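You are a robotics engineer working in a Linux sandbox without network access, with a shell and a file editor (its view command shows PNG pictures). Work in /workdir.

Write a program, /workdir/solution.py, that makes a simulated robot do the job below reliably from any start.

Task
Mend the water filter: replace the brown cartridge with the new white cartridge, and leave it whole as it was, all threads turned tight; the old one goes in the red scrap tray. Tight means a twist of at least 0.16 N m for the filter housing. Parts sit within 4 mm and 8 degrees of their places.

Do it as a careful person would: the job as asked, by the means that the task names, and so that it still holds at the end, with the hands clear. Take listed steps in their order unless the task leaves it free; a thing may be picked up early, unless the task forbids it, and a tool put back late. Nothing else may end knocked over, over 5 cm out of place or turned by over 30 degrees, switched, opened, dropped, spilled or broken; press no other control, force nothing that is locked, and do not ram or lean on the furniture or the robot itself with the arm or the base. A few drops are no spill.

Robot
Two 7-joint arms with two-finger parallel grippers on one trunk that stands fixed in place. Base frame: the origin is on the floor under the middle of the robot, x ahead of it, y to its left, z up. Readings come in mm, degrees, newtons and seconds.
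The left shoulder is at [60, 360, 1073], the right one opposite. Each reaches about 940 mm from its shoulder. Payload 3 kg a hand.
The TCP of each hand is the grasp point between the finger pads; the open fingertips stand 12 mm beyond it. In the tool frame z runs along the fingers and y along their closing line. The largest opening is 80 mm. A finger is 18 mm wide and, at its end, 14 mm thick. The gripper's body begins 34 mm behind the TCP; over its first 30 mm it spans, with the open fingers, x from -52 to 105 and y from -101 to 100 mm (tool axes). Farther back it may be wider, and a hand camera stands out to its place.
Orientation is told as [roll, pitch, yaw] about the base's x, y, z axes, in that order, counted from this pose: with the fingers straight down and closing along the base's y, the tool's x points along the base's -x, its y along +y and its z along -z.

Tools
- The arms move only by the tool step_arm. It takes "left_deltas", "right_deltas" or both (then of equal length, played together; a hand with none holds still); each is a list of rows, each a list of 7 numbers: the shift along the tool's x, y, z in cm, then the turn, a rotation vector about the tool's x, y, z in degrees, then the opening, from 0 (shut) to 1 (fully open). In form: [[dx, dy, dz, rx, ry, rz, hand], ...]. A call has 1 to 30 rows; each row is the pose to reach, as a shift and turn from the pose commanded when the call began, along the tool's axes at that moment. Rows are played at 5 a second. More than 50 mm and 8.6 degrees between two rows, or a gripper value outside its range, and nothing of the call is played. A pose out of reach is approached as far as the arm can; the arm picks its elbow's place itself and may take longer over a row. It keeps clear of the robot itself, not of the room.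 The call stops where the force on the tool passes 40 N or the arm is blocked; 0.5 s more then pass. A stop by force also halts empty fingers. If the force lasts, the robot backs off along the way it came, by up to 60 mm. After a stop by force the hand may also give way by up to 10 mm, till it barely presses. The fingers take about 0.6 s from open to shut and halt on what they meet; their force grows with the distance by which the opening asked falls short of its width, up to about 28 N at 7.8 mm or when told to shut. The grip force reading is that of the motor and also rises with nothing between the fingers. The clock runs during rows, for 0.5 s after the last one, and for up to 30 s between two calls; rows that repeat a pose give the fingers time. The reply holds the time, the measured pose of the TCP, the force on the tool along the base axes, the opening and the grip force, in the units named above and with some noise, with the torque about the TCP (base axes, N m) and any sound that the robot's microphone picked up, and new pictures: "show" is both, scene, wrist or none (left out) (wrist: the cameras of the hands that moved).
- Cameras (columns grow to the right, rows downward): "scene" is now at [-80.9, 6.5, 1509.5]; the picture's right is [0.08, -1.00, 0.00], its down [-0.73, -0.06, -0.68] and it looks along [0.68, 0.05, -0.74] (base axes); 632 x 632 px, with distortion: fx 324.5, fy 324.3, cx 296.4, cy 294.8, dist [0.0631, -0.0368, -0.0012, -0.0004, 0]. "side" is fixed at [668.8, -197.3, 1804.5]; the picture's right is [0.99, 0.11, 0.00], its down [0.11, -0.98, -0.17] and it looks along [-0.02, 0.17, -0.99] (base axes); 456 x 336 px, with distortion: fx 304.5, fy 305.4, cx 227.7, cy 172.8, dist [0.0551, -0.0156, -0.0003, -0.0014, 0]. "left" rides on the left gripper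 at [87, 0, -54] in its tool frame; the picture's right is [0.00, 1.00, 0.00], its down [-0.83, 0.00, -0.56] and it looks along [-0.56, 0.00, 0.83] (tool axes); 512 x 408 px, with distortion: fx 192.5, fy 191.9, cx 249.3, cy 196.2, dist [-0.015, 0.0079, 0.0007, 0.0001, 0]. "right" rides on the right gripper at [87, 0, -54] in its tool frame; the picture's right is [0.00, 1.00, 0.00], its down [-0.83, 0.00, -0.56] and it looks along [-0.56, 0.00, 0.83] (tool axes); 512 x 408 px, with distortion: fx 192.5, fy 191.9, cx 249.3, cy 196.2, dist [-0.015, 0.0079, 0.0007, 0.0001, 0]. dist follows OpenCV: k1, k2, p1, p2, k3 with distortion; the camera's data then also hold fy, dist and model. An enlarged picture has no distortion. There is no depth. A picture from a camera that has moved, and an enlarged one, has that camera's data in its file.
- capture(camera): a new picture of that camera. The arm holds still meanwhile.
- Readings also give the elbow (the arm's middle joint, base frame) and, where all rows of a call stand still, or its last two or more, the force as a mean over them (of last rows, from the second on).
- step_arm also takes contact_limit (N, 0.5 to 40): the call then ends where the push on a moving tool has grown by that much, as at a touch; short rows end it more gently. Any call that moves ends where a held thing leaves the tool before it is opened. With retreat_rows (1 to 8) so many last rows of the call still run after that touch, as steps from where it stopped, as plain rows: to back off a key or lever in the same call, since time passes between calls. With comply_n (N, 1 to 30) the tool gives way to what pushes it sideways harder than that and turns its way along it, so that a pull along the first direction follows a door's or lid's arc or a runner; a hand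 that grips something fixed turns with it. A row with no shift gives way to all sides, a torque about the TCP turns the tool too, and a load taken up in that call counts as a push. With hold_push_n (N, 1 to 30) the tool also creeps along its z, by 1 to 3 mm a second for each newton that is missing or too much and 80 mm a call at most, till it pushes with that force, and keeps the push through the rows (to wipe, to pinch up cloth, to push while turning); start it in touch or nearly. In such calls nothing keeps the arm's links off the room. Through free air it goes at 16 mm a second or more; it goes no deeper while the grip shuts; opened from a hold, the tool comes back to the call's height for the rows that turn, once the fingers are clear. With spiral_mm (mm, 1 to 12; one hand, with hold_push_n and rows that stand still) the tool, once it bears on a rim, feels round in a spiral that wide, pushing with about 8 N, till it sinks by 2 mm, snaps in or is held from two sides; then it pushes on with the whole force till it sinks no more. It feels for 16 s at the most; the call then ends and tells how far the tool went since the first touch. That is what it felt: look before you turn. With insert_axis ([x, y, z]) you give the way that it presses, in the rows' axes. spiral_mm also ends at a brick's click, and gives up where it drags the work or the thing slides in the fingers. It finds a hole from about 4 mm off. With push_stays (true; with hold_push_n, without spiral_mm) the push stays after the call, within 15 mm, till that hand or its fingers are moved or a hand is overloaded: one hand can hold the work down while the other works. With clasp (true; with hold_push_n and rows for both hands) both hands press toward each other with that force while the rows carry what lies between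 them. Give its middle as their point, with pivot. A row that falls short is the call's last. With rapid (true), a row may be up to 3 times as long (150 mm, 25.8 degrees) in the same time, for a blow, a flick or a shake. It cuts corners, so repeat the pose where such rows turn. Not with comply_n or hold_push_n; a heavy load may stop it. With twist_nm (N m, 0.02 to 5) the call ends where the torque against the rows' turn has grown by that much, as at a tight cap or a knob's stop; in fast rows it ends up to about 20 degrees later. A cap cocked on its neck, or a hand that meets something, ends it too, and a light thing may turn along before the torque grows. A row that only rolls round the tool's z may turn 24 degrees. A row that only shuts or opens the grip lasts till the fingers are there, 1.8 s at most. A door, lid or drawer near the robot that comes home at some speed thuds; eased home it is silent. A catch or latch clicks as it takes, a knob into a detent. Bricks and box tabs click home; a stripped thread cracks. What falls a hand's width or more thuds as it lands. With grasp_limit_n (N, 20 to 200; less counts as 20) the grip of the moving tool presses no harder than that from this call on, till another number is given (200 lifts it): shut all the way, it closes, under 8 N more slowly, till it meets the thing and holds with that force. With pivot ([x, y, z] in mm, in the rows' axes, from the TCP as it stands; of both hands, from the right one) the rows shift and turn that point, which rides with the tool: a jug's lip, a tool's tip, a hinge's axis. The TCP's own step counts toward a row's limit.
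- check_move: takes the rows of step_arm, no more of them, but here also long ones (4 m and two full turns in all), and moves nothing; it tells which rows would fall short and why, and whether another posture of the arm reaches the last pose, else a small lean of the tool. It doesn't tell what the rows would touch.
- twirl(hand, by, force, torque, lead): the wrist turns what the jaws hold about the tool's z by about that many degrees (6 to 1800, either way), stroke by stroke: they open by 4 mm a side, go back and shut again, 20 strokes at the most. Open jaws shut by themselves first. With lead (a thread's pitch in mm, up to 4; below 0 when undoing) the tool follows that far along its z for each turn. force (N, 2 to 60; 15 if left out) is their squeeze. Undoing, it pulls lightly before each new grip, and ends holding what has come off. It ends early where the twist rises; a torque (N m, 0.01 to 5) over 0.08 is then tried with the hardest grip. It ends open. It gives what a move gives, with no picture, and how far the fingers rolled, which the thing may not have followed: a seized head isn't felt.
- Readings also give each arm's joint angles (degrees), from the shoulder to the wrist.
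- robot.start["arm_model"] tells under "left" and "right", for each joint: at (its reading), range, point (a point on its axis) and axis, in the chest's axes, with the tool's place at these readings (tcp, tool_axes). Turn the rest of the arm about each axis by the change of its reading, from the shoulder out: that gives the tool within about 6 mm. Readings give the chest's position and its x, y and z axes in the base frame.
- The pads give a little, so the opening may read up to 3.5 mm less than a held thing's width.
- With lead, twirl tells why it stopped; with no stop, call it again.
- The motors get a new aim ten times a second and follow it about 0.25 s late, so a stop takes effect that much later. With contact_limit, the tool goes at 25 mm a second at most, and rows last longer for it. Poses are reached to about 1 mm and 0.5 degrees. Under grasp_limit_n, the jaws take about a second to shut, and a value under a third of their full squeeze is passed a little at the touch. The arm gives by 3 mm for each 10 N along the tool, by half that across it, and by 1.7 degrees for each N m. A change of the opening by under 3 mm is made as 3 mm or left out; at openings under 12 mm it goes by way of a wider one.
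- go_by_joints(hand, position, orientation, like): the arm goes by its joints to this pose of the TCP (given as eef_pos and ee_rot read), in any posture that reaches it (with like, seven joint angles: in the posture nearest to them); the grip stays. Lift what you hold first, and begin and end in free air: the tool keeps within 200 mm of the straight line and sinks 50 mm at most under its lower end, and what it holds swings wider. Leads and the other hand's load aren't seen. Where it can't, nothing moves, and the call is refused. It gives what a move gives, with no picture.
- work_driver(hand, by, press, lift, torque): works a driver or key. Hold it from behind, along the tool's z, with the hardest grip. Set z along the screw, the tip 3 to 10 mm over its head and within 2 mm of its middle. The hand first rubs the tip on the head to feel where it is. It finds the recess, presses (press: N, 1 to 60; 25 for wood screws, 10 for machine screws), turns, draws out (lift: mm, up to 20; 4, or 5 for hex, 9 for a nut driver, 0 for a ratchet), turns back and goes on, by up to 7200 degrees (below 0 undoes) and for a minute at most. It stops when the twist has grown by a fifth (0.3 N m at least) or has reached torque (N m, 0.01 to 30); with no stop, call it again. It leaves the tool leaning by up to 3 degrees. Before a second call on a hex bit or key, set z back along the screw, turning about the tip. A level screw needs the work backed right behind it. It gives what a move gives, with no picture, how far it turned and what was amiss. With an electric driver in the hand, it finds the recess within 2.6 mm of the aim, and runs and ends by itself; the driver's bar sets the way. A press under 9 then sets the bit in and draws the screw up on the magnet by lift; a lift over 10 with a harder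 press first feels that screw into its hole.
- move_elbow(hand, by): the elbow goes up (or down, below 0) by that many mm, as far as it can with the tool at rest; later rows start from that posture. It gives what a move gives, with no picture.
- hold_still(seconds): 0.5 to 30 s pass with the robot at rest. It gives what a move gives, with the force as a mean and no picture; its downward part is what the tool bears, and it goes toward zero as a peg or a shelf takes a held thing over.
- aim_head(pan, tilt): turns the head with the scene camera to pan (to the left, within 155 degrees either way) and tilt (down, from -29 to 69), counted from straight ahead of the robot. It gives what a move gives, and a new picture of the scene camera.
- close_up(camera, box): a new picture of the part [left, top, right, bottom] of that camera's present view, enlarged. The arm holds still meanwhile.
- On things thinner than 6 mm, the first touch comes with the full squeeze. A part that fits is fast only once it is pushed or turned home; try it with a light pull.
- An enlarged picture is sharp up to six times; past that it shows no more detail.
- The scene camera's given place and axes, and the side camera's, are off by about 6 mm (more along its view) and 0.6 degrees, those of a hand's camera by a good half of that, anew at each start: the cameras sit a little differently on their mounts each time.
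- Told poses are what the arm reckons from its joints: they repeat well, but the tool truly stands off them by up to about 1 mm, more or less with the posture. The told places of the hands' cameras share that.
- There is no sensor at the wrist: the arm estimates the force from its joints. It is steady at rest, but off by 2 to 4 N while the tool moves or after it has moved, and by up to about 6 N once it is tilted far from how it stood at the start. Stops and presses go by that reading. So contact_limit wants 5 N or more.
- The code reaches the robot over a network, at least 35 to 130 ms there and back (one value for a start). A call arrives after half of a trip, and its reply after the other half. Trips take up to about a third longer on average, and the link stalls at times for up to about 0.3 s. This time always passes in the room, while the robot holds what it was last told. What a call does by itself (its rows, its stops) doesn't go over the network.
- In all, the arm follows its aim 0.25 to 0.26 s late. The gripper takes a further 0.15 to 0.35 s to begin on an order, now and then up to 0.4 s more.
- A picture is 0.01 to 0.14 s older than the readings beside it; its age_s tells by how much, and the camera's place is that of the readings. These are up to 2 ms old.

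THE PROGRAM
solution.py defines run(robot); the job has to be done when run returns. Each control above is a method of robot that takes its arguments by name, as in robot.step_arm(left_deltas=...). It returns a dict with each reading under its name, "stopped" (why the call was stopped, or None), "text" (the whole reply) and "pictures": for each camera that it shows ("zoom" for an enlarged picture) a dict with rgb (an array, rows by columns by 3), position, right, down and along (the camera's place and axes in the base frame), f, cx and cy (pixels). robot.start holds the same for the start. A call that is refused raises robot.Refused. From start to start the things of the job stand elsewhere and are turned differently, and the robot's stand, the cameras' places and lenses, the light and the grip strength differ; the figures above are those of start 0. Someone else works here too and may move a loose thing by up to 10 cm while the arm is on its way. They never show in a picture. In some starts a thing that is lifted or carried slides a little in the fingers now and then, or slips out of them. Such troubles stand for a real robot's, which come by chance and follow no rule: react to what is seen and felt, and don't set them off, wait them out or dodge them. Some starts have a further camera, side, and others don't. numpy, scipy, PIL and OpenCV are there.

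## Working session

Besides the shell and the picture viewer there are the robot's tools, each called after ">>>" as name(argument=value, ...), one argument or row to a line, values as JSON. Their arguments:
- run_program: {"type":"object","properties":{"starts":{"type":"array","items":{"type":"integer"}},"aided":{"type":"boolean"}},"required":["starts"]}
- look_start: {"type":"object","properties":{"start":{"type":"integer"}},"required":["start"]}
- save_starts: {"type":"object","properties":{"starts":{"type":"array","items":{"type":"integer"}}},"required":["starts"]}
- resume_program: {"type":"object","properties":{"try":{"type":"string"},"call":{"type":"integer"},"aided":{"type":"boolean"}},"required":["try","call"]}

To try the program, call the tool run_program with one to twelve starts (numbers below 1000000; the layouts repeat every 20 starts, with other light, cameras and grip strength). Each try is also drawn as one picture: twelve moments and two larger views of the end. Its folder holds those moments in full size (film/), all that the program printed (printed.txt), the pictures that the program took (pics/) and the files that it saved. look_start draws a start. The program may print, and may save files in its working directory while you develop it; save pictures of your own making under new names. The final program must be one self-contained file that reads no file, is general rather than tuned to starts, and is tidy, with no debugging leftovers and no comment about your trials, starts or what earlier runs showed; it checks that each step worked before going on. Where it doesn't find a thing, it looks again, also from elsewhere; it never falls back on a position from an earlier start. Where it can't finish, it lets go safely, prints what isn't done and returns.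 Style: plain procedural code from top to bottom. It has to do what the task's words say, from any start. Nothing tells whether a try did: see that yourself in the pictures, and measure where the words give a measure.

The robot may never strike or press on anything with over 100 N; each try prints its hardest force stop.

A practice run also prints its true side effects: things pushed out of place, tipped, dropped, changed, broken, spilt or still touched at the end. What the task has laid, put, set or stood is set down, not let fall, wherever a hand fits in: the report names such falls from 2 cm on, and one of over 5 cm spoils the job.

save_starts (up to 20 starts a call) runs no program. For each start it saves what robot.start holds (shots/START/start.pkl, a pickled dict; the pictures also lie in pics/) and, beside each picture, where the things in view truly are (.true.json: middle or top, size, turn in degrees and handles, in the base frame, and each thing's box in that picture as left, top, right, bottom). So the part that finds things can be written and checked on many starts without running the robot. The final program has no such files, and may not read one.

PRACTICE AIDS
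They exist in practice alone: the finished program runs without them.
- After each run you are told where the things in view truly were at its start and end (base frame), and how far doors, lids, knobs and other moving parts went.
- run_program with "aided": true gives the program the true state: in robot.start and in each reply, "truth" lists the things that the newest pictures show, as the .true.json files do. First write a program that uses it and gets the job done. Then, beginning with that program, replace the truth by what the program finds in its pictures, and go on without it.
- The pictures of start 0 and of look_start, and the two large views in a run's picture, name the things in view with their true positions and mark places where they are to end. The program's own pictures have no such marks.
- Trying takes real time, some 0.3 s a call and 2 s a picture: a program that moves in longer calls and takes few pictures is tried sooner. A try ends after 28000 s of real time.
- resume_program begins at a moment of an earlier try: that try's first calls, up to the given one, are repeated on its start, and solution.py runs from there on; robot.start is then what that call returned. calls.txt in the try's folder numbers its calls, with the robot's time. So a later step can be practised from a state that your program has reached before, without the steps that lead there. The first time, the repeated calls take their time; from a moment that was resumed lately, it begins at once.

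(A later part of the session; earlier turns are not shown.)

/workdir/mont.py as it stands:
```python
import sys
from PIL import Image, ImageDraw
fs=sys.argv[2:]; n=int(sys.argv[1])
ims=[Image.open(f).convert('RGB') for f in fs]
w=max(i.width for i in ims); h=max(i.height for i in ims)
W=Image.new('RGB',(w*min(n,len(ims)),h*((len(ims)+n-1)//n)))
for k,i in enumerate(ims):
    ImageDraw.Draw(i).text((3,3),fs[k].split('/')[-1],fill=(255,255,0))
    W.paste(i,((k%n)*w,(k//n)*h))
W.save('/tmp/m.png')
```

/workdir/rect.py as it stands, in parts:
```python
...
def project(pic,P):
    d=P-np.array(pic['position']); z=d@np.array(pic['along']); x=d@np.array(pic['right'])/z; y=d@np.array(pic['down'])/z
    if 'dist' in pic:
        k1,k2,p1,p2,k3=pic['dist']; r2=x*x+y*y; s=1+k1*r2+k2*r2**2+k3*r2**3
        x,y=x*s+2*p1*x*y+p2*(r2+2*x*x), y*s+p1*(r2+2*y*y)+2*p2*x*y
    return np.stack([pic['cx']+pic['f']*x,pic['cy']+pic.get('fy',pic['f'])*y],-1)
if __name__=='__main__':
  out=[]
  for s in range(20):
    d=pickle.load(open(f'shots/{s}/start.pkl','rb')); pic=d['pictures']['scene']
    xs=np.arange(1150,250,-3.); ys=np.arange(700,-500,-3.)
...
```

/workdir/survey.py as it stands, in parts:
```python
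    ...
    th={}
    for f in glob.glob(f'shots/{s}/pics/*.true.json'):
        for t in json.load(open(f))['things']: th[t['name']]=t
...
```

View /tmp/m.png

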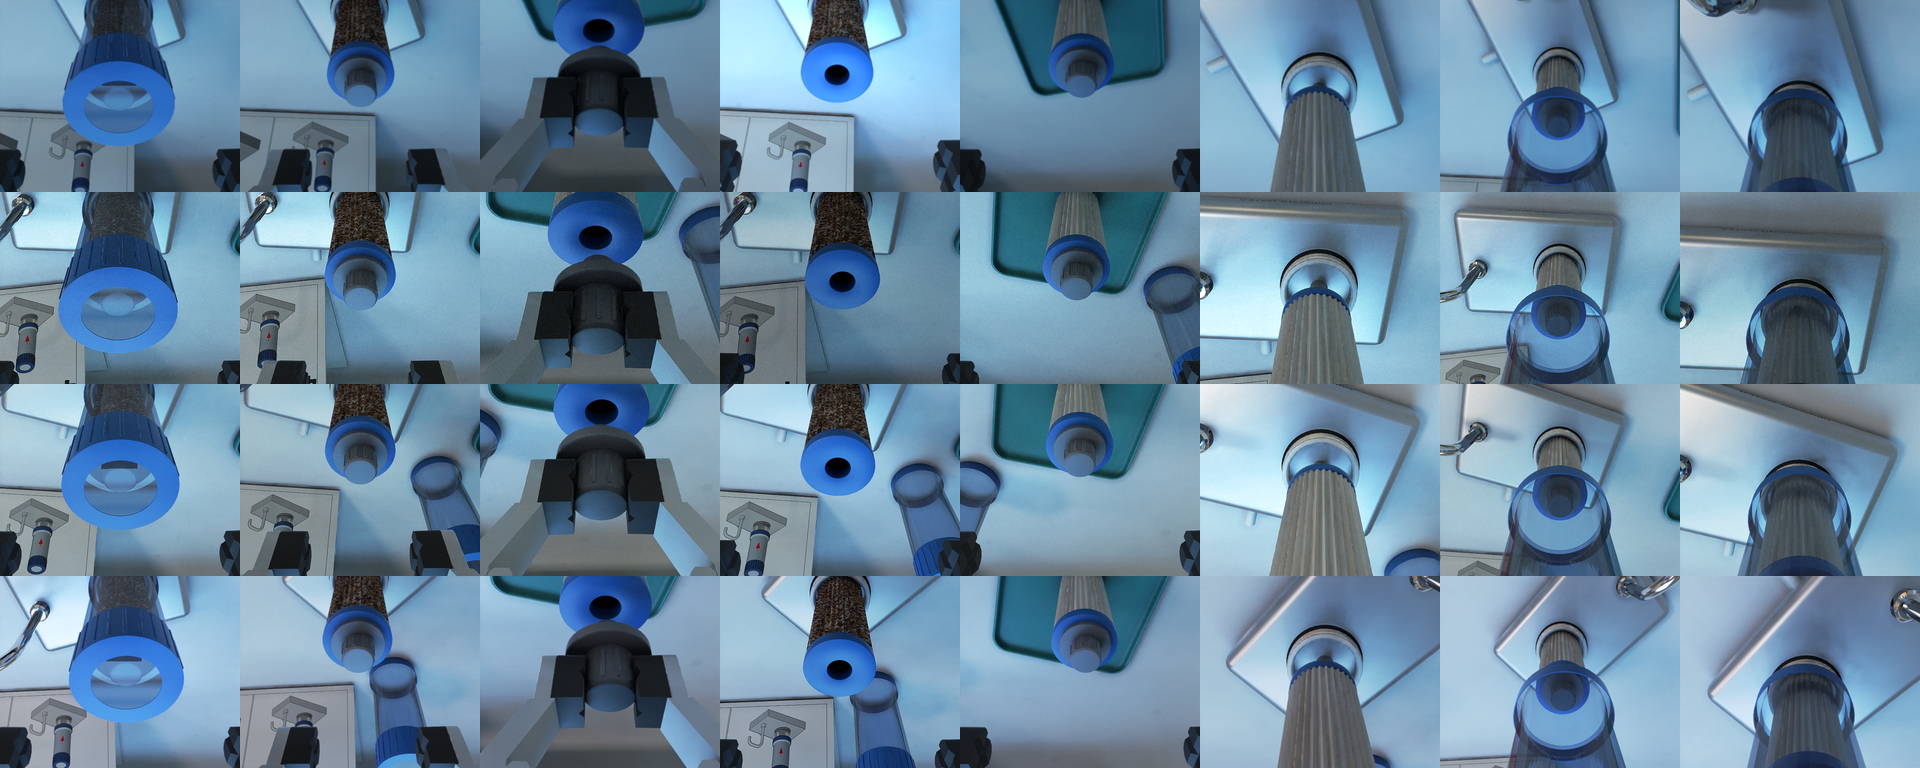

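```bash
cd /workdir; cat > dev.py <<'E'
import json, glob, pickle, numpy as np, cv2
from PIL import Image
def load(path):
    path=path.replace('.png','').replace('.json','')
    d=json.load(open(path+'.json'))
    for k in ('position','right','down','along','dist'):
        if k in d: d[k]=np.array(d[k],float)
    d['rgb']=np.array(Image.open(path+'.png').convert('RGB'))
    return d
def truth(s):
    th={}
    for f in glob.glob(f'shots/{s}/pics/*.true.json'):
        for t in json.load(open(f))['things']: th[t['name']]=t
    return th
def start(s): return pickle.load(open(f'shots/{s}/start.pkl','rb'))
def sheet(ims,n,path='/tmp/m.png',size=None):
    ims=[cv2.resize(i,size,interpolation=cv2.INTER_AREA) if size else i for i in ims]
    h=max(i.shape[0] for i in ims); w=max(i.shape[1] for i in ims)
    W=np.zeros((h*((len(ims)+n-1)//n),w*min(n,len(ims)),3),np.uint8)
    for k,i in enumerate(ims):
        if i.ndim==2: i=np.dstack([i]*3)
        W[k//n*h:k//n*h+i.shape[0],k%n*w:k%n*w+i.shape[1]]=i
    Image.fromarray(W).save(path)
E
cat > stats.py <<'E'
from dev import *; from rect import project
def samp(pic,P):
    uv=project(pic,P).astype(np.float32); return np.median(cv2.remap(pic['rgb'],uv[None,:,0],uv[None,:,1],cv2.INTER_LINEAR)[0],0)+2.
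a=np.linspace(0,6.28,30)
def ring(c,r,z): return np.c_[c[0]+r*np.cos(a),c[1]+r*np.sin(a),0*a+z]
for s in range(0,20,2):
    d=start(s); t=truth(s); pic=d['pictures']['scene']
    if 'red scrap tray' not in t or 'teal tray' not in t: continue
    h=t['filter housing']['centre']; w=t['white cartridge']['centre']; r=t['red scrap tray']['centre']
    o=[samp(pic,ring(h,22,922)),samp(pic,ring([h[0]-28,h[1]],4,903)),samp(pic,ring(w,13,869)),samp(pic,ring([w[0]-40,w[1]],15,754)),samp(pic,ring(r,25,754)),samp(pic,ring([h[0]+150,h[1]+100],20,750)),samp(pic,ring([w[0]-20,w[1]],3,810)),samp(pic,ring([h[0]-20,h[1]],3,840))]
    print(s,' | '.join('%3d %5.2f %5.2f'%(x[1],np.log(x[2]/x[1]),np.log(x[0]/x[1])) for x in o))
E
echo "G, log B/G, log R/G:  htop | hside | ctop | teal | red | table | pleats | brown"; python3 stats.py
```

```text
G, log B/G, log R/G:  htop | hside | ctop | teal | red | table | pleats | brown
0 132  0.32 -0.55 |  39  0.36 -0.17 |  80  0.41 -0.69 |  98  0.14 -0.96 |  79  0.12  0.65 | 198  0.08 -0.18 |  88  0.02 -0.05 |  38  0.10  0.00
2 172  0.14 -0.49 |  56  0.70 -1.47 | 187  0.14 -0.29 |  86  0.12 -0.93 |  82  0.17  0.51 | 194  0.13 -0.29 |  99 -0.02 -0.11 |  41  0.07 -0.10
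4 135  0.29 -0.59 |  36  0.22 -0.21 |  74  0.44 -0.73 |  91  0.13 -0.99 |  83  0.11  0.61 | 200  0.09 -0.26 |  88 -0.01 -0.10 |  42  0.11 -0.02
8 152  0.31 -0.54 |  49  0.54 -0.52 |  93  0.66 -0.88 |  99  0.19 -1.04 |  84  0.20  0.51 | 191  0.19 -0.36 | 110  0.05 -0.09 |  43  0.13 -0.02
10 118  0.32 -0.44 |  55  0.39 -0.42 |  98  0.46 -1.03 | 104  0.17 -1.09 |  97  0.18  0.54 | 222  0.11 -0.27 | 107  0.08 -0.23 |  53  0.15 -0.15
12 160  0.22 -0.53 |  57  0.46 -0.64 |  64  0.68 -0.99 | 106  0.14 -1.07 |  96  0.11  0.55 | 200  0.07 -0.26 | 111 -0.01 -0.08 |  51  0.08 -0.09
14 144  0.42 -0.56 |  45  0.59 -0.81 |  88  0.66 -0.78 |  72  0.17 -0.96 |  74  0.18  0.54 | 177  0.16 -0.30 |  84 -0.01 -0.02 |  36  0.13  0.03
16 144  0.32 -0.54 |  47  0.54 -0.45 |  82  0.72 -0.90 |  93  0.18 -1.01 |  89  0.17  0.56 | 190  0.14 -0.28 |  97  0.02 -0.04 |  45  0.13 -0.08
18 107  0.48 -0.69 |  39  0.14 -0.08 |  81  0.37 -0.79 |  91  0.19 -1.06 |  76  0.21  0.55 | 126  0.23 -0.49 |  89  0.07 -0.15 |  39  0.14 -0.03
```

```bash
cd /workdir; cat > dims.py <<'E'
from dev import *
from scipy.optimize import least_squares
from scipy.spatial.transform import Rotation as Rot
from scipy.ndimage import map_coordinates
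def cam(p,cal=None):
    A=np.c_[p['right'],p['down'],p['along']]; A=Rot.from_matrix(A).as_matrix(); pos=p['position']
    if cal is not None: pos=pos+A@cal[:3]; A=A@Rot.from_rotvec(cal[3:],degrees=True).as_matrix()
    return pos,A
def proj(p,P,cal=None):
    pos,A=cam(p,cal); d=(P-pos)@A; return d[...,:2]/d[...,2:]*p['f']+[p['cx'],p['cy']]
def circ(c,r,a): return np.c_[c[0]+r*np.cos(a),c[1]+r*np.sin(a),c[2]+0*a]
def edges(p,c,r,cal,w):
    a=np.linspace(0,2*np.pi,90,endpoint=False); uv=proj(p,circ(c,r,a),cal); t=proj(p,circ(c,r,a+.01),cal)-uv; t/=np.linalg.norm(t,axis=1)[:,None]; n=t[:,::-1]*[1,-1]
    im=cv2.GaussianBlur(np.sqrt(p['rgb'].astype(np.float32)),(0,0),1.2); s=np.arange(-w,w+.1,.5)
    q=(uv[:,None]+s[None,:,None]*n[:,None]).astype(np.float32); pr=cv2.remap(im,q[...,0],q[...,1],cv2.INTER_LINEAR)
    g=np.linalg.norm(np.gradient(pr,axis=1),axis=2); k=g.argmax(1); return a,uv+s[k][:,None]*n,n
for s,c0 in ((2,(713,-50)),(3,(729,52)),(5,(674,86)),(6,(557,57)),(1,(732,15)),(4,(526,-7))):
    ps=[load(f) for f in sorted(glob.glob(f'runs/009_start{s}/pics/*zoom.png'))[:3]]
    x=np.r_[np.zeros(6),c0,27.5,17]
    for w in (22,14,8,4,3):
        E=[[edges(p,[x[6],x[7],922],x[8+j],x[:6],w) for j in range(2)] for p in ps]
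        def res(x):
            o=[((proj(p,circ([x[6],x[7],922],x[8+j],e[j][0]),x[:6])-e[j][1])*e[j][2]).sum(1) for p,e in zip(ps,E) for j in range(2)]
            return np.r_[np.concatenate(o),x[:3]/4,x[3:6]/.4,(x[8:]-[27.5,17])*(w>10)*20]
        r=least_squares(res,x,loss='cauchy',f_scale=w/5); x=r.x
    print(s,np.round(x,2),'med res %.2f'%np.median(abs(r.fun)))
    np.save(f'/tmp/cal{s}.npy',x)
E
python3 dims.py; python3 - <<'E'
import sys; sys.path.insert(0,'/workdir')
from dev import *
p=load('/workdir/start0/pics/000_scene')
for uv in ((195,400),(178,435)):
    d=p['along']+p['right']*(uv[0]-p['cx'])/p['f']+p['down']*(uv[1]-p['cy'])/p['f']; print('floor/wall',p['position']-d*p['position'][2]/d[2])
uv=(134,308); d=p['along']+p['right']*(uv[0]-p['cx'])/p['f']+p['down']*(uv[1]-p['cy'])/p['f']; print('table corner',p['position']-d*(p['position'][2]-750)/d[2])
E
```

```text
2 [ 2.2000e-01 -2.5100e+00 -1.2640e+01 -3.1000e-01  5.0000e-02  0.0000e+00
  7.1349e+02 -4.9030e+01  3.1220e+01  1.9410e+01] med res 0.44
3 [-2.9300e+00  1.6900e+00 -3.8000e-01  6.8000e-01  1.6100e+00  3.0000e-02
  7.2943e+02  5.2780e+01  2.8750e+01  9.6600e+00] med res 1.28
5 [-1.0300e+00 -5.3600e+00 -5.7150e+01  1.3000e-01  1.2000e-01  4.0000e-02
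  6.7444e+02  8.6710e+01  4.2940e+01  2.6780e+01] med res 0.19
6 [-4.1800e+00 -2.8500e+00 -1.6570e+01 -4.0000e-02  1.3000e-01  2.0000e-02
  5.5637e+02  5.6110e+01  3.2650e+01  2.0350e+01] med res 0.42
1 [ 1.4600e+00  1.5300e+00 -2.0930e+01 -3.0000e-02  0.0000e+00  8.0000e-02
  7.3222e+02  1.5250e+01  3.2490e+01  2.0240e+01] med res 0.07
4 [-1.0200e+00  1.0900e+00  1.6990e+01 -6.0000e-02  3.0000e-02 -3.0000e-02
  5.2563e+02 -6.1300e+00  2.6210e+01  1.6320e+01] med res 0.43
floor/wall [5.73041756e+02 5.52920061e+02 2.27373675e-13]
floor/wall [404.46848896 581.70050632   0.        ]
table corner [523.36384571 553.40920687 750.        ]
```

```bash
cd /workdir; cat > dims2.py <<'E'
exec(open('dims.py').read().split('for s,c0')[0])
np.set_printoptions(suppress=True,linewidth=150)
def und(p):
    if 'dist' in p:
        K=np.array([[p['f'],0,p['cx']],[0,p['fy'],p['cy']],[0,0,1]]); K2=K.copy(); K2[1,1]=p['f']
        p['rgb']=cv2.undistort(p['rgb'],K,p['dist'],None,K2)
    return p
if __name__=='__main__':
 for s,c0 in ((2,(713,-50)),(3,(729,52)),(5,(674,86)),(6,(557,57)),(1,(732,15)),(4,(526,-7))):
    ps=[load(f) for f in sorted(glob.glob(f'runs/009_start{s}/pics/*zoom.png'))[:3]]+[und(load(f)) for f in sorted(glob.glob(f'runs/009_start{s}/pics/*left.png'))[:3]]
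    x=np.r_[np.zeros(6),c0,28.9,18]
    for w in (24,18,14,8,4,3,3):
        pp=ps if w<8 else ps[:3]
        E=[[edges(p,[x[6],x[7],922],x[8+j],x[:6],w) for j in range(2 if w<14 else 1)] for p in pp]
        def res(x):
            o=[((proj(p,circ([x[6],x[7],922],x[8+j],e[j][0]),x[:6])-e[j][1])*e[j][2]).sum(1) for p,e in zip(pp,E) for j in range(len(e))]
            return np.r_[np.concatenate(o),x[:3]/40,x[3:6]/4,(x[8:]-[28.9,18])*(w>4)*100]
        r=least_squares(res,x,loss='soft_l1',f_scale=w/10); x=r.x
    print(s,np.round(x,2),'med res %.2f'%np.median(abs(r.fun)))
    np.save(f'/tmp/cal{s}.npy',x)
E
python3 dims2.py
```

```text
2 [  0.88  -1.22   0.4   -0.54  -0.21   0.25 713.44 -49.09  28.42  17.64] med res 0.49
3 [ 12.    19.84 -37.07   7.27  -3.65   5.88 729.1   52.6   36.15  22.48] med res 1.66
5 [-11.03   2.98   8.89   0.08   4.45  -5.59 674.34  86.65  27.85  17.34] med res 0.47
6 [ -3.19  -1.2    2.7   -0.46  -0.04   0.3  556.46  56.15  28.48  17.72] med res 0.48
1 [  2.46   2.56   0.39  -0.62  -0.44   0.67 732.26  15.39  28.04  17.44] med res 0.49
4 [ -1.36  -0.69   7.22  -0.24   0.11  -0.46 525.57  -6.09  28.56  17.76] med res 0.48
```

```bash
cd /workdir
cat > p1_vision.py <<'E'
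import cv2
import numpy as np
from scipy.optimize import least_squares
from scipy.spatial.transform import Rotation

UP = np.array([0.0, 0.0, 1.0])
TABLE = 750.0
TRAY_FLOOR = TABLE + 4.0
SEAT = TABLE + 31.0

# The parts are round. Heights count along the axis from the part's top, in mm.
# rims:  (radius, height, flat end that it borders: 1 top / -1 bottom / 0 none, 1 if it borders the side)
# paint: (radius, height, flat end that it lies on, 1 if it lies on the side, 1 blue / -1 not blue)
HOUSING = {
    'length': 141.0, 'radius': 28.5,
    'rims': [(28.5, 0, 1, 1), (17.7, 0, 1, 0), (28.5, -36, 0, 1), (31, -141, -1, 1)],
    'paint': [(23, 0, 1, 0, 1), (28.5, -10, 0, 1, 1), (28.5, -26, 0, 1, 1), (31, -136, 0, 1, 1), (36, 0, 1, 0, -1)]}
CARTRIDGE = {
    'length': 115.0, 'radius': 20.5,
    'rims': [(20.5, 0, 1, 1), (7, 0, 1, 0), (20.5, -7, 0, 1), (20.5, -115, -1, 1), (7, -115, -1, 0)],
    'paint': [(14, 0, 1, 0, 1), (20.5, -3.5, 0, 1, 1), (20.5, -22, 0, 1, -1), (20.5, -90, 0, 1, -1),
              (20.5, -111.5, 0, 1, 1), (14, -115, -1, 0, 1), (28, 0, 1, 0, -1)]}
PLUGGED = {
    'length': 115.0, 'radius': 20.5,
    'rims': [(20.5, 0, 1, 1), (16, 4, 1, 1), (8.5, 19, 1, 1), (20.5, -7, 0, 1), (20.5, -115, -1, 1)],
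    'paint': [(18.3, 0, 0, 1, 1), (20.5, -3.5, 0, 1, 1), (20.5, -22, 0, 1, -1), (20.5, -90, 0, 1, -1),
              (20.5, -111.5, 0, 1, 1), (8.5, 11, 0, 1, -1), (28, 0, 1, 0, -1)]}
STOPPER = {
    'length': 31.0, 'radius': 8.5,
    'rims': [(8.5, 0, 1, 1), (16, -15, 1, 1), (16, -19, -1, 1)], 'paint': []}
COLLAR = {
    'length': 14.0, 'radius': 26.0,
    'rims': [(26, 0, 1, 1), (22.5, 0, 1, 0), (29, -12, 0, 1)], 'paint': []}


def unit(v):
    return v / np.maximum(np.linalg.norm(v, axis=-1, keepdims=True), 1e-9)


def turned(degrees):
    return Rotation.from_rotvec(degrees, degrees=True).as_matrix()


def make_view(picture, mount=(0, 0, 0, 0, 0, 0)):
    """A picture as a pinhole view, with the camera's place put right by its mount error."""
    rgb = np.ascontiguousarray(picture['rgb'])
    f, centre = float(picture['f']), np.array([picture['cx'], picture['cy']], float)
    if picture.get('dist') is not None:
        plain = np.array([[f, 0, centre[0]], [0, f, centre[1]], [0, 0, 1]])
        lens = plain.copy()
        lens[1, 1] = picture.get('fy', f)
        rgb = cv2.undistort(rgb, lens, np.array(picture['dist'], float), None, plain)
    axes = Rotation.from_matrix(np.column_stack([picture[k] for k in ('right', 'down', 'along')])).as_matrix()
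    mount = np.array(mount, float)
    view = {'rgb': rgb, 'f': f, 'centre': centre,
            'eye': np.array(picture['position'], float) + axes @ mount[:3], 'axes': axes @ turned(mount[3:])}

    logs = np.log(cv2.GaussianBlur(rgb.astype(np.float32), (0, 0), 1.1) + 10)
    gx, gy = (cv2.Sobel(logs, cv2.CV_32F, i, 1 - i) / 8 for i in (1, 0))
    energy = (gx * gx + gy * gy).sum(2)
    view['logs'] = logs
    view['grain'] = max(float(np.sqrt(np.percentile(energy, 35))), 0.003)
    view['edges'] = (np.dstack([(gx * gx - gy * gy).sum(2), 2 * (gx * gy).sum(2)])
                     / (energy + (0.015 + 2 * view['grain']) ** 2)[..., None])
    bright = logs[..., 1] >= np.percentile(logs[..., 1], 70)
    view['tint'] = logs - logs[..., 1:2] - np.median((logs - logs[..., 1:2])[bright], axis=0)
    view['blue'] = np.clip((view['tint'][..., 2] - 0.08) / 0.14, 0, 1)
    return view


def pixels(view, points):
    d = (points - view['eye']) @ view['axes']
    return view['centre'] + view['f'] * d[..., :2] / np.maximum(d[..., 2:], 1.0)


def on_level(view, uv, height):
    """Where the rays through these pixels meet a level plane."""
    rays = np.concatenate([(uv - view['centre']) / view['f'], np.ones_like(uv[..., :1])], -1) @ view['axes'].T
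    return view['eye'] + rays * (height - view['eye'][2]) / np.minimum(rays[..., 2:], -1e-3)


def lookup(image, uv):
    """The image's values at these pixels; zero outside it."""
    flat = uv.reshape(-1, 2).astype(np.float32)
    padded = np.concatenate([flat, np.zeros((-len(flat) % 1024, 2), np.float32)]).reshape(-1, 1024, 2)
    values = cv2.remap(image, padded, None, cv2.INTER_LINEAR)
    return values.reshape((-1,) + image.shape[2:])[:len(flat)].reshape(uv.shape[:-1] + image.shape[2:])


def circles(view, rows, tops, ups, count):
    """For N poses, points round each row's circle: place, pixel, outward direction in the picture, and if seen."""
    rows = np.array(rows, float)
    radius, height, end, side = (rows[None, :, None, i] for i in range(4))
    to_eye = view['eye'] - tops
    over = (to_eye * ups).sum(1)
    toward = to_eye - ups * over[:, None]
    away = np.linalg.norm(toward, axis=1)
    toward = unit(toward + 1e-6)
    across = np.cross(ups, toward)
    angle = np.linspace(0, 2 * np.pi, count, endpoint=False)
    cos, sin = np.cos(angle)[None, :, None], np.sin(angle)[None, :, None]
    radial = (cos * toward[:, None] + sin * across[:, None])[:, None]
    tangent = (cos * across[:, None] - sin * toward[:, None])[:, None]
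    points = tops[:, None, None] + height[..., None] * ups[:, None, None] + radius[..., None] * radial
    uv = pixels(view, points)
    normal = unit(pixels(view, points + 0.5 * tangent) - uv)[..., ::-1] * (1, -1)
    side_seen = (side > 0) & (away[:, None, None] * np.cos(angle) > radius + 0.05 * away[:, None, None])
    end_seen = end * (over[:, None, None] - height) > 0.1 * away[:, None, None]
    return points, uv, normal, side_seen | end_seen


def pose_scores(view, part, tops, ups, slack):
    """How well the part matches the picture at each pose (0 to about 1), when it may be off by slack mm."""
    reach = np.median(np.linalg.norm(tops - view['eye'], axis=1))
    blur = max(0.5 * slack * view['f'] / reach, 0.7)
    edges = cv2.GaussianBlur(view['edges'], (0, 0), blur) * max(1.0, blur / 2.0)
    scores = []
    for i in range(0, len(tops), 3000):
        chunk = tops[i:i + 3000], ups[i:i + 3000]
        _, uv, normal, seen = circles(view, part['rims'], *chunk, 24)
        field = lookup(edges, uv)
        match = (field[..., 0] * (normal[..., 0] ** 2 - normal[..., 1] ** 2)
                 + field[..., 1] * 2 * normal[..., 0] * normal[..., 1])
        score = (match * seen).sum((1, 2)) / np.maximum(seen.sum((1, 2)), 1)
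        if part['paint']:
            _, uv, _, seen = circles(view, part['paint'], *chunk, 12)
            blue = lookup(view['blue'], uv)
            wanted = np.array(part['paint'])[None, :, None, 4] > 0
            hit, miss = ((blue * seen * w).sum((1, 2)) / np.maximum((seen * w).sum((1, 2)), 1) for w in (wanted, ~wanted))
            score = np.maximum(score, 0) * (0.25 + 0.75 * np.clip(hit - 0.7 * miss, 0, 1))
        scores.append(score)
    return np.concatenate(scores)


def fit_pose(view, part, top, up, leeway):
    """Moves a nearly right pose onto the rims in the picture.

    leeway is how far it may well be off: along x, y, z in mm and in tilt in degrees.
    Gives the top, the axis and the share of the rims that lies on edges.
    """
    def moved(x, points):
        return top + x[:3] + (points - top) @ turned(x[3:]).T

    spread = np.array(list(leeway) + [leeway[3]] * 2, float)
    x, share = np.zeros(6), 0.0
    for width in (6.0, 4.0, 2.5):
        points, uv, normal, seen = circles(view, part['rims'], (top + x[:3])[None], (turned(x[3:]) @ up)[None], 72)
        points, uv, normal = points[seen], uv[seen], normal[seen]
        steps = np.arange(-8, 8.1, 0.5)
        profile = lookup(view['logs'], uv[:, None] + steps[None, :, None] * normal[:, None])
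        slope = 2 * np.linalg.norm(np.gradient(profile, axis=1), axis=2)
        peak = np.zeros(slope.shape, bool)
        peak[:, 2:-2] = (slope[:, 2:-2] >= slope[:, 1:-3]) & (slope[:, 2:-2] > slope[:, 3:-1])
        best = (peak * np.sqrt(slope) * np.exp(-(steps / width) ** 2)).argmax(1)
        index = np.arange(len(best))
        good = peak[index, best] & (slope[index, best] > 0.006 + 2.2 * view['grain']) & (profile.min((1, 2)) > 0)
        if good.sum() < 12:
            return top, up, 0.0
        around = np.clip(best[:, None] + np.arange(-2, 3), 0, len(steps) - 1)
        weight = slope[index[:, None], around] ** 4 + 1e-12
        offset = (weight * steps[around]).sum(1) / weight.sum(1)
        found, normal = (uv + offset[:, None] * normal)[good], normal[good]
        model = top + (points[good] - top - x[:3]) @ turned(x[3:])

        def misfit(x):
            return np.concatenate([((pixels(view, moved(x, model)) - found) * normal).sum(1), 0.7 * x / spread])

        result = least_squares(misfit, x, loss='cauchy', f_scale=0.3 * width, x_scale=np.minimum(spread, 1), max_nfev=25)
        x = result.x
        share = float((np.abs(result.fun[:-6]) < 1.3).sum() / len(good))
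    return top + x[:3], turned(x[3:]) @ up, share


def grid(*ranges):
    return np.stack(np.meshgrid(*ranges, indexing='ij'), -1).reshape(-1, len(ranges))


def span(half, step):
    n = int(np.ceil(half / step))
    return np.arange(-n, n + 1) * step


def fit_standing(view, part, guess, reach, rise=0.0):
    """An upright part within reach (sideways) and rise (up or down) of a guess: its top and the fit's share."""
    top = np.array(guess, float)
    for half, height, step in ((reach, rise, 2.0), (2.0, min(rise, 2.0), 0.7)):
        tops = top + grid(span(half, step), span(half, step), span(height, step))
        top = tops[pose_scores(view, part, tops, np.tile(UP, (len(tops), 1)), step).argmax()]
    top, _, share = fit_pose(view, part, top, UP, (3, 3, max(rise, 0.02), 0.01))
    return top, share
E
cat > t1.py <<'E'
from dev import *; from p1_vision import *; import time
np.set_printoptions(suppress=True,linewidth=150,precision=2)
def draw(v,part,top,up=UP,scale=1,im=None):
    if im is None: im=cv2.resize(v['rgb'],None,fx=scale,fy=scale,interpolation=cv2.INTER_CUBIC)
    _,uv,n,seen=circles(v,part['rims'],np.array([top],float),np.array([up],float),48)
    for p in uv[seen]: cv2.circle(im,tuple(int(round(q)) for q in ((p+.5)*scale-.5)*8),6,(255,255,0),-1,cv2.LINE_AA,3)
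    return im
if __name__=='__main__':
    ims=[]
    for s in (2,6):
        th=truth(s); c=np.array(th['filter housing']['centre']); w=np.array(th['white cartridge']['centre'])
        x=np.load(f'/tmp/cal{s}.npy'); z=sorted(glob.glob(f'runs/009_start{s}/pics/*zoom.png'))
        for k,part,g in ((2,HOUSING,[c[0],c[1],922]),(3,PLUGGED,[c[0],c[1],896]),(4,CARTRIDGE,[w[0],w[1],869]),(7,COLLAR,[c[0],c[1],795])):
            t=time.time(); v=make_view(load(z[k]),x[:6]); top,sh=fit_standing(v,part,g,8,4); print(s,k,top-g,sh,time.time()-t)
            ims.append(draw(v,part,top))
    sheet(ims,4)
E
python3 t1.py
```

```text
2 2 [0.46 0.89 0.08] 0.7070707070707071 0.1278820037841797
2 3 [ 0.79  0.55 -1.59] 0.583941605839416 0.12023234367370605
2 4 [ 0.92  0.97 -1.7 ] 0.5495049504950495 0.12348771095275879
2 7 [ 1.53  0.59 -2.07] 0.4853801169590643 0.09328937530517578
6 2 [-0.51 -0.94 -0.05] 0.7525252525252525 0.09982442855834961
6 3 [-5.41 -4.22 -0.97] 0.5620437956204379 0.11909341812133789
6 4 [-0.12 -0.92 -1.11] 0.5792079207920792 0.11520957946777344
6 7 [-7.07 -4.9   3.48] 0.4327485380116959 0.10215449333190918
```

View /tmp/m.png

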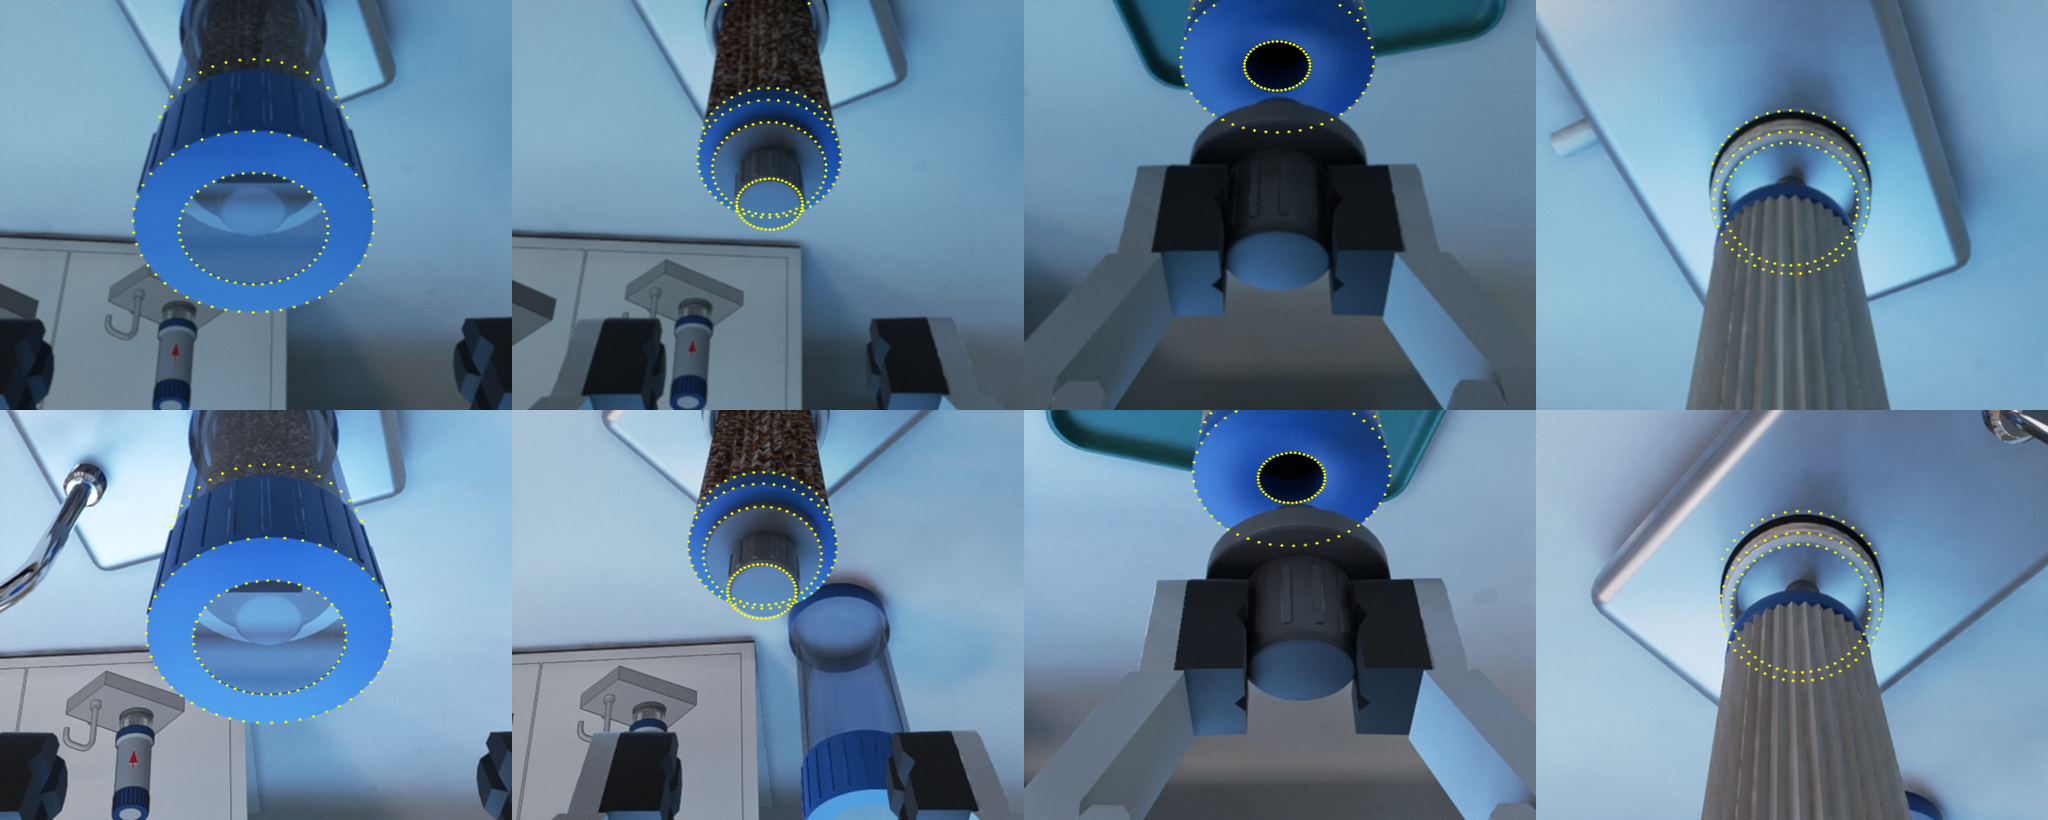

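```bash
cd /workdir; cat >> p1_vision.py <<'E'


def fit_mount(pictures, part, guess):
    """A hand camera's mount error, from its pictures of one upright part: the error, the part's top, the misfit in mm."""
    told = [make_view(picture) for picture in pictures]
    x = np.concatenate([np.zeros(6), guess])
    for reach, rise in ((14, 10), (2, 2)):
        seen = []
        for picture in pictures:
            view = make_view(picture, x[:6])
            top, share = fit_standing(view, part, x[6:], reach, rise)
            seen.append((top - view['eye']) @ view['axes'] if share > 0.35 else None)
        if sum(q is not None for q in seen) < 3:
            return np.zeros(6), guess, np.inf

        def misfit(x):
            errors = []
            for view, q in zip(told, seen):
                if q is not None:
                    e = ((x[6:] - view['eye']) @ view['axes'] - x[:3]) @ turned(x[3:6]) - q
                    errors.append(e - 0.6 * unit(q) * (e @ unit(q)))
            return np.concatenate(errors + [0.2 * x[:3] / 4, 0.2 * x[3:6] / 0.4, [0.2 * (x[8] - guess[2]) / 0.5]])

        result = least_squares(misfit, x, loss='soft_l1', f_scale=0.4)
        x = result.x
    return x[:6], x[6:], float(np.abs(result.fun[:-7]).max())
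E
sed -i 's/(28.5, -36, 0, 1), (31/(28.5, -31, 0, 1), (31/' p1_vision.py
cat > t2.py <<'E'
from t1 import *
def rimfit(v,top,r,h,arc,w=7):
    # free radius/height of one rim, near arc only
    out=[]
    x=np.array([r,h],float)
    for w in (w,4,2.5):
        E=[]
        for vv,tp in zip(v,top):
            tw=unit((vv['eye']-tp)*[1,1,0]); ac=np.cross(UP,tw); a=np.radians(np.linspace(-arc,arc,60))
            rad=np.cos(a)[:,None]*tw+np.sin(a)[:,None]*ac; tan=np.cos(a)[:,None]*ac-np.sin(a)[:,None]*tw
            P=tp+x[1]*UP+x[0]*rad; uv=pixels(vv,P); n=unit(pixels(vv,P+.3*tan)-uv)[:,::-1]*(1,-1)
            st=np.arange(-9,9.1,.25); pr=lookup(vv['logs'],uv[:,None]+st[None,:,None]*n[:,None]); g=np.linalg.norm(np.gradient(pr,axis=1),axis=2)*np.exp(-(st/(2*w))**2)
            ok=pr.min((1,2))>0
            E.append((vv,tp,rad[ok],(uv+st[g.argmax(1)][:,None]*n)[ok],n[ok]))
        f=lambda x: np.concatenate([((pixels(vv,tp+x[1]*UP+x[0]*rad)-q)*n).sum(1) for vv,tp,rad,q,n in E])
        rr=least_squares(f,x,loss='cauchy',f_scale=.7); x=rr.x
    return x,np.median(abs(rr.fun))
if __name__=='__main__':
    V={k:([],[]) for k in ('h','hl','p','c','col','hp')}
    for s in (1,2,3,4,5,6):
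        th=truth(s); c=np.array(th['filter housing']['centre']); w=np.array(th['white cartridge']['centre'])
        z=sorted(glob.glob(f'runs/009_start{s}/pics/*zoom.png')); l=sorted(glob.glob(f'runs/009_start{s}/pics/*left.png'))
        m,top,e=fit_mount([load(f) for f in z[:3]+l[:1]],HOUSING,np.array([c[0]+2,c[1]-3,922])); print(s,m,top-c,'%.2f'%e); np.save(f'/tmp/m{s}.npy',m)
        for f in z[:3]: V['h'][0].append(make_view(load(f),m)); V['h'][1].append(top)
        V['hl'][0].append(make_view(load(l[1]),m)); V['hl'][1].append(top)
        if s in (2,3,5):
            for key,k,part,g in (('p',3,PLUGGED,[*top[:2],896]),('c',4,CARTRIDGE,[w[0],w[1],869])):
                v=make_view(load(z[k]),m); t,sh=fit_standing(v,part,g,3,0); V[key][0].append(v); V[key][1].append(t); print('   ',key,t-g,sh)
            V['col'][0].append(make_view(load(z[7]),m)); V['col'][1].append(np.r_[top[:2],795])
    for key,r,h,arc in (('h',28.5,0,180),('h',17.7,0,180),('h',28.5,-31,68),('hl',31,-141,65),('p',20.5,0,140),('p',20.5,-7,70),('p',16,4,140),('p',8.5,19,180),('c',20.5,0,130),('c',7,0,180),('col',26,0,110),('col',22.5,0,110),('col',29,-12,75),('col',26,-11,70)):
        print(key,r,h,*rimfit(*V[key],r,h,arc))
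E
python3 t2.py
```

```text
1 [ 1.38  3.33 -3.12 -0.08 -0.02 -0.01] [ 0.25  0.35 69.94] 2.26
2 [ 1.02 -0.3  -1.15 -0.05 -0.31 -0.19] [ 0.45  0.86 69.98] 3.23
    p [-1.22 -0.47 -0.01] 0.5328467153284672
    c [-0.63  1.   -0.01] 0.5396039603960396
3 [ 0.31 -5.98  4.93 -0.05  0.12 -0.17] [ 0.39  0.77 70.1 ] 1.45
    p [-0.57 -0.23 -0.  ] 0.5364963503649635
    c [-0.44 -0.09  0.01] 0.693069306930693
4 [-1.06 -0.85  6.79 -0.31 -0.04 -0.56] [-0.46  0.86 70.07] 2.58
5 [-0.3   2.03  4.79  0.09  0.04  0.15] [ 0.41  0.62 70.04] 1.41
    p [-0.79  0.18 -0.  ] 0.5401459854014599
    c [-0.12  1.06 -0.  ] 0.5594059405940595
6 [-3.75 -0.61  1.47 -0.16  0.14 -0.12] [-0.51 -0.9  70.03] 2.09
h 28.5 0 [28.62 -0.11] 0.28630189663098526
h 17.7 0 [17.79  0.09] 0.28293831826852917
h 28.5 -31 [ 28.46 -30.64] 0.25358677062028434
hl 31 -141 [  31.27 -142.47] 0.25808575018208124
p 20.5 0 [20.54  0.12] 0.2799220624521055
p 20.5 -7 [20.69 -7.54] 0.6211495667887177
p 16 4 [15.64  4.15] 0.265805273253944
p 8.5 19 [ 8.02 19.34] 0.4566668145267996
c 20.5 0 [20.51 -0.15] 0.2806340506717471
c 7 0 [6.97 0.06] 0.24940078743024047
col 26 0 [28.06 -7.42] 0.7622311789436919
col 22.5 0 [22.87 -3.79] 0.9293262835620295
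col 29 -12 [ 28.42 -14.27] 0.3598515759573869
col 26 -11 [27.62 -9.31] 0.4881195102493137
```

```bash
cd /workdir; sed -i 's/(28.5, 0, 1, 1), (17.7, 0, 1, 0), (28.5, -31, 0, 1), (31, -141, -1, 1)/(28.6, 0, 1, 1), (17.7, 0, 1, 0), (28.5, -30.7, 0, 1), (31, -141, -1, 1)/; s/(16, 4, 1, 1), (8.5, 19, 1, 1)/(15.6, 4, 1, 1), (8, 19.3, 1, 1)/' p1_vision.py
cat > t3.py <<'E'
from t1 import *
for s in (1,2,4,6):
    th=truth(s); c=np.array(th['filter housing']['centre'])
    z=sorted(glob.glob(f'runs/009_start{s}/pics/*zoom.png')); l=sorted(glob.glob(f'runs/009_start{s}/pics/*left.png'))
    print([f[-12:] for f in z[:3]+l[:3]])
    m,top,e=fit_mount([load(f) for f in z[:3]+l[1:2]],HOUSING,np.array([c[0]+2,c[1]-3,922])); print(s,m,top-c,'%.2f'%e); np.save(f'/tmp/m{s}.npy',m)
    for f in z[:3]+l[:3]:
        p=load(f); v=make_view(p,m); t,sh=fit_standing(v,HOUSING,top,4,4); print('   ',t-top,'%.2f'%sh,p['age_s'],'%.0f'%np.linalg.norm(top-v['eye']))
E
python3 t3.py
```

```text
['006_zoom.png', '009_zoom.png', '011_zoom.png', '000_left.png', '004_left.png', '012_left.png']
1 [ 0.77  2.17 -2.79 -0.64  0.28  0.17] [ 0.16  0.42 69.96] 1.10
    [ 0.07 -0.01  0.15] 0.77 0.025 131
    [ 0.   -0.09  0.26] 0.78 0.043 133
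    [0.03 0.14 0.13] 0.70 0.027 132
    [ 5.56 -0.68 -4.22] 0.96 0.026 396
    [ 0.96 -0.13 -2.53] 0.97 0.051 160
    [ 0.57 -0.12 -0.66] 0.98 0.023 132
['006_zoom.png', '009_zoom.png', '011_zoom.png', '000_left.png', '004_left.png', '012_left.png']
2 [-0.67 -1.3  -1.08 -0.53  0.47  0.32] [ 0.36  0.81 69.99] 0.59
    [ 0.2  -0.07 -0.2 ] 0.81 0.023 130
    [-0.05  0.04  0.31] 0.80 0.023 131
    [-0.29  0.03  0.65] 0.80 0.025 132
    [ 2.97 -2.19 -5.68] 0.88 0.035 373
    [ 0.29 -0.22 -1.54] 0.95 0.044 159
    [-0.02 -0.06 -0.09] 0.95 0.035 132
['006_zoom.png', '009_zoom.png', '011_zoom.png', '000_left.png', '004_left.png', '012_left.png']
4 [-1.75 -0.62  6.63 -0.2   0.38  0.28] [-0.47  0.84 70.07] 0.35
    [0.08 0.1  0.  ] 0.85 0.038 124
    [-0.08  0.01  0.24] 0.83 0.042 124
    [-0.13 -0.    0.27] 0.80 0.042 123
    [-0.65 -1.35 -7.05] 0.97 0.021 399
    [ 0.29 -0.2  -0.82] 0.97 0.038 151
    [-0.13 -0.05 -0.2 ] 0.97 0.032 123
['006_zoom.png', '009_zoom.png', '011_zoom.png', '000_left.png', '004_left.png', '012_left.png']
6 [-3.94 -1.08  1.66 -0.4   0.27  0.24] [-0.57 -0.92 70.03] 0.52
    [0.07 0.22 0.24] 0.83 0.023 129
    [ 0.04  0.25 -0.03] 0.82 0.044 128
    [-0.05 -0.03  0.18] 0.78 0.033 129
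    [ 3.01 -1.   -4.62] 0.95 0.02 412
    [ 0.34 -0.18 -1.19] 0.97 0.02 156
    [ 0.1  -0.2  -0.44] 0.98 0.043 129
```

```bash
cd /workdir; cat > t4.py <<'E'
from t2 import *
ims=[]
V=([],[])
for s in (2,3,5):
    th=truth(s); c=np.array(th['filter housing']['centre'])
    z=sorted(glob.glob(f'runs/009_start{s}/pics/*zoom.png')); l=sorted(glob.glob(f'runs/009_start{s}/pics/*left.png'))
    m,top,e=fit_mount([load(f) for f in z[:3]],HOUSING,np.array([c[0],c[1],922])); np.save(f'/tmp/m{s}.npy',m)
    v=make_view(load(z[7]),m); V[0].append(v); V[1].append(np.r_[top[:2],781])
rims=[]
for r,h,arc in ((28.5,0,75),(26.5,3,75),(25.5,12,110),(22.5,12,110)):
    x,e=rimfit(*V,r,h,arc,w=3); print(r,h,x,e); rims.append((x[0],x[1],1 if h>5 else 0,1))
for v,t in zip(*V):
    ims.append(draw(v,{'rims':rims},t,scale=3)[250:750,500:1050])
sheet(ims,3)
E
python3 t4.py
```

```text
28.5 0 [28.47 -0.35] 0.47719996090370914
26.5 3 [27.86  5.52] 0.6653025768534296
25.5 12 [26.76 13.55] 1.2775873857591757
22.5 12 [22.69 10.2 ] 0.8226149863076826
```

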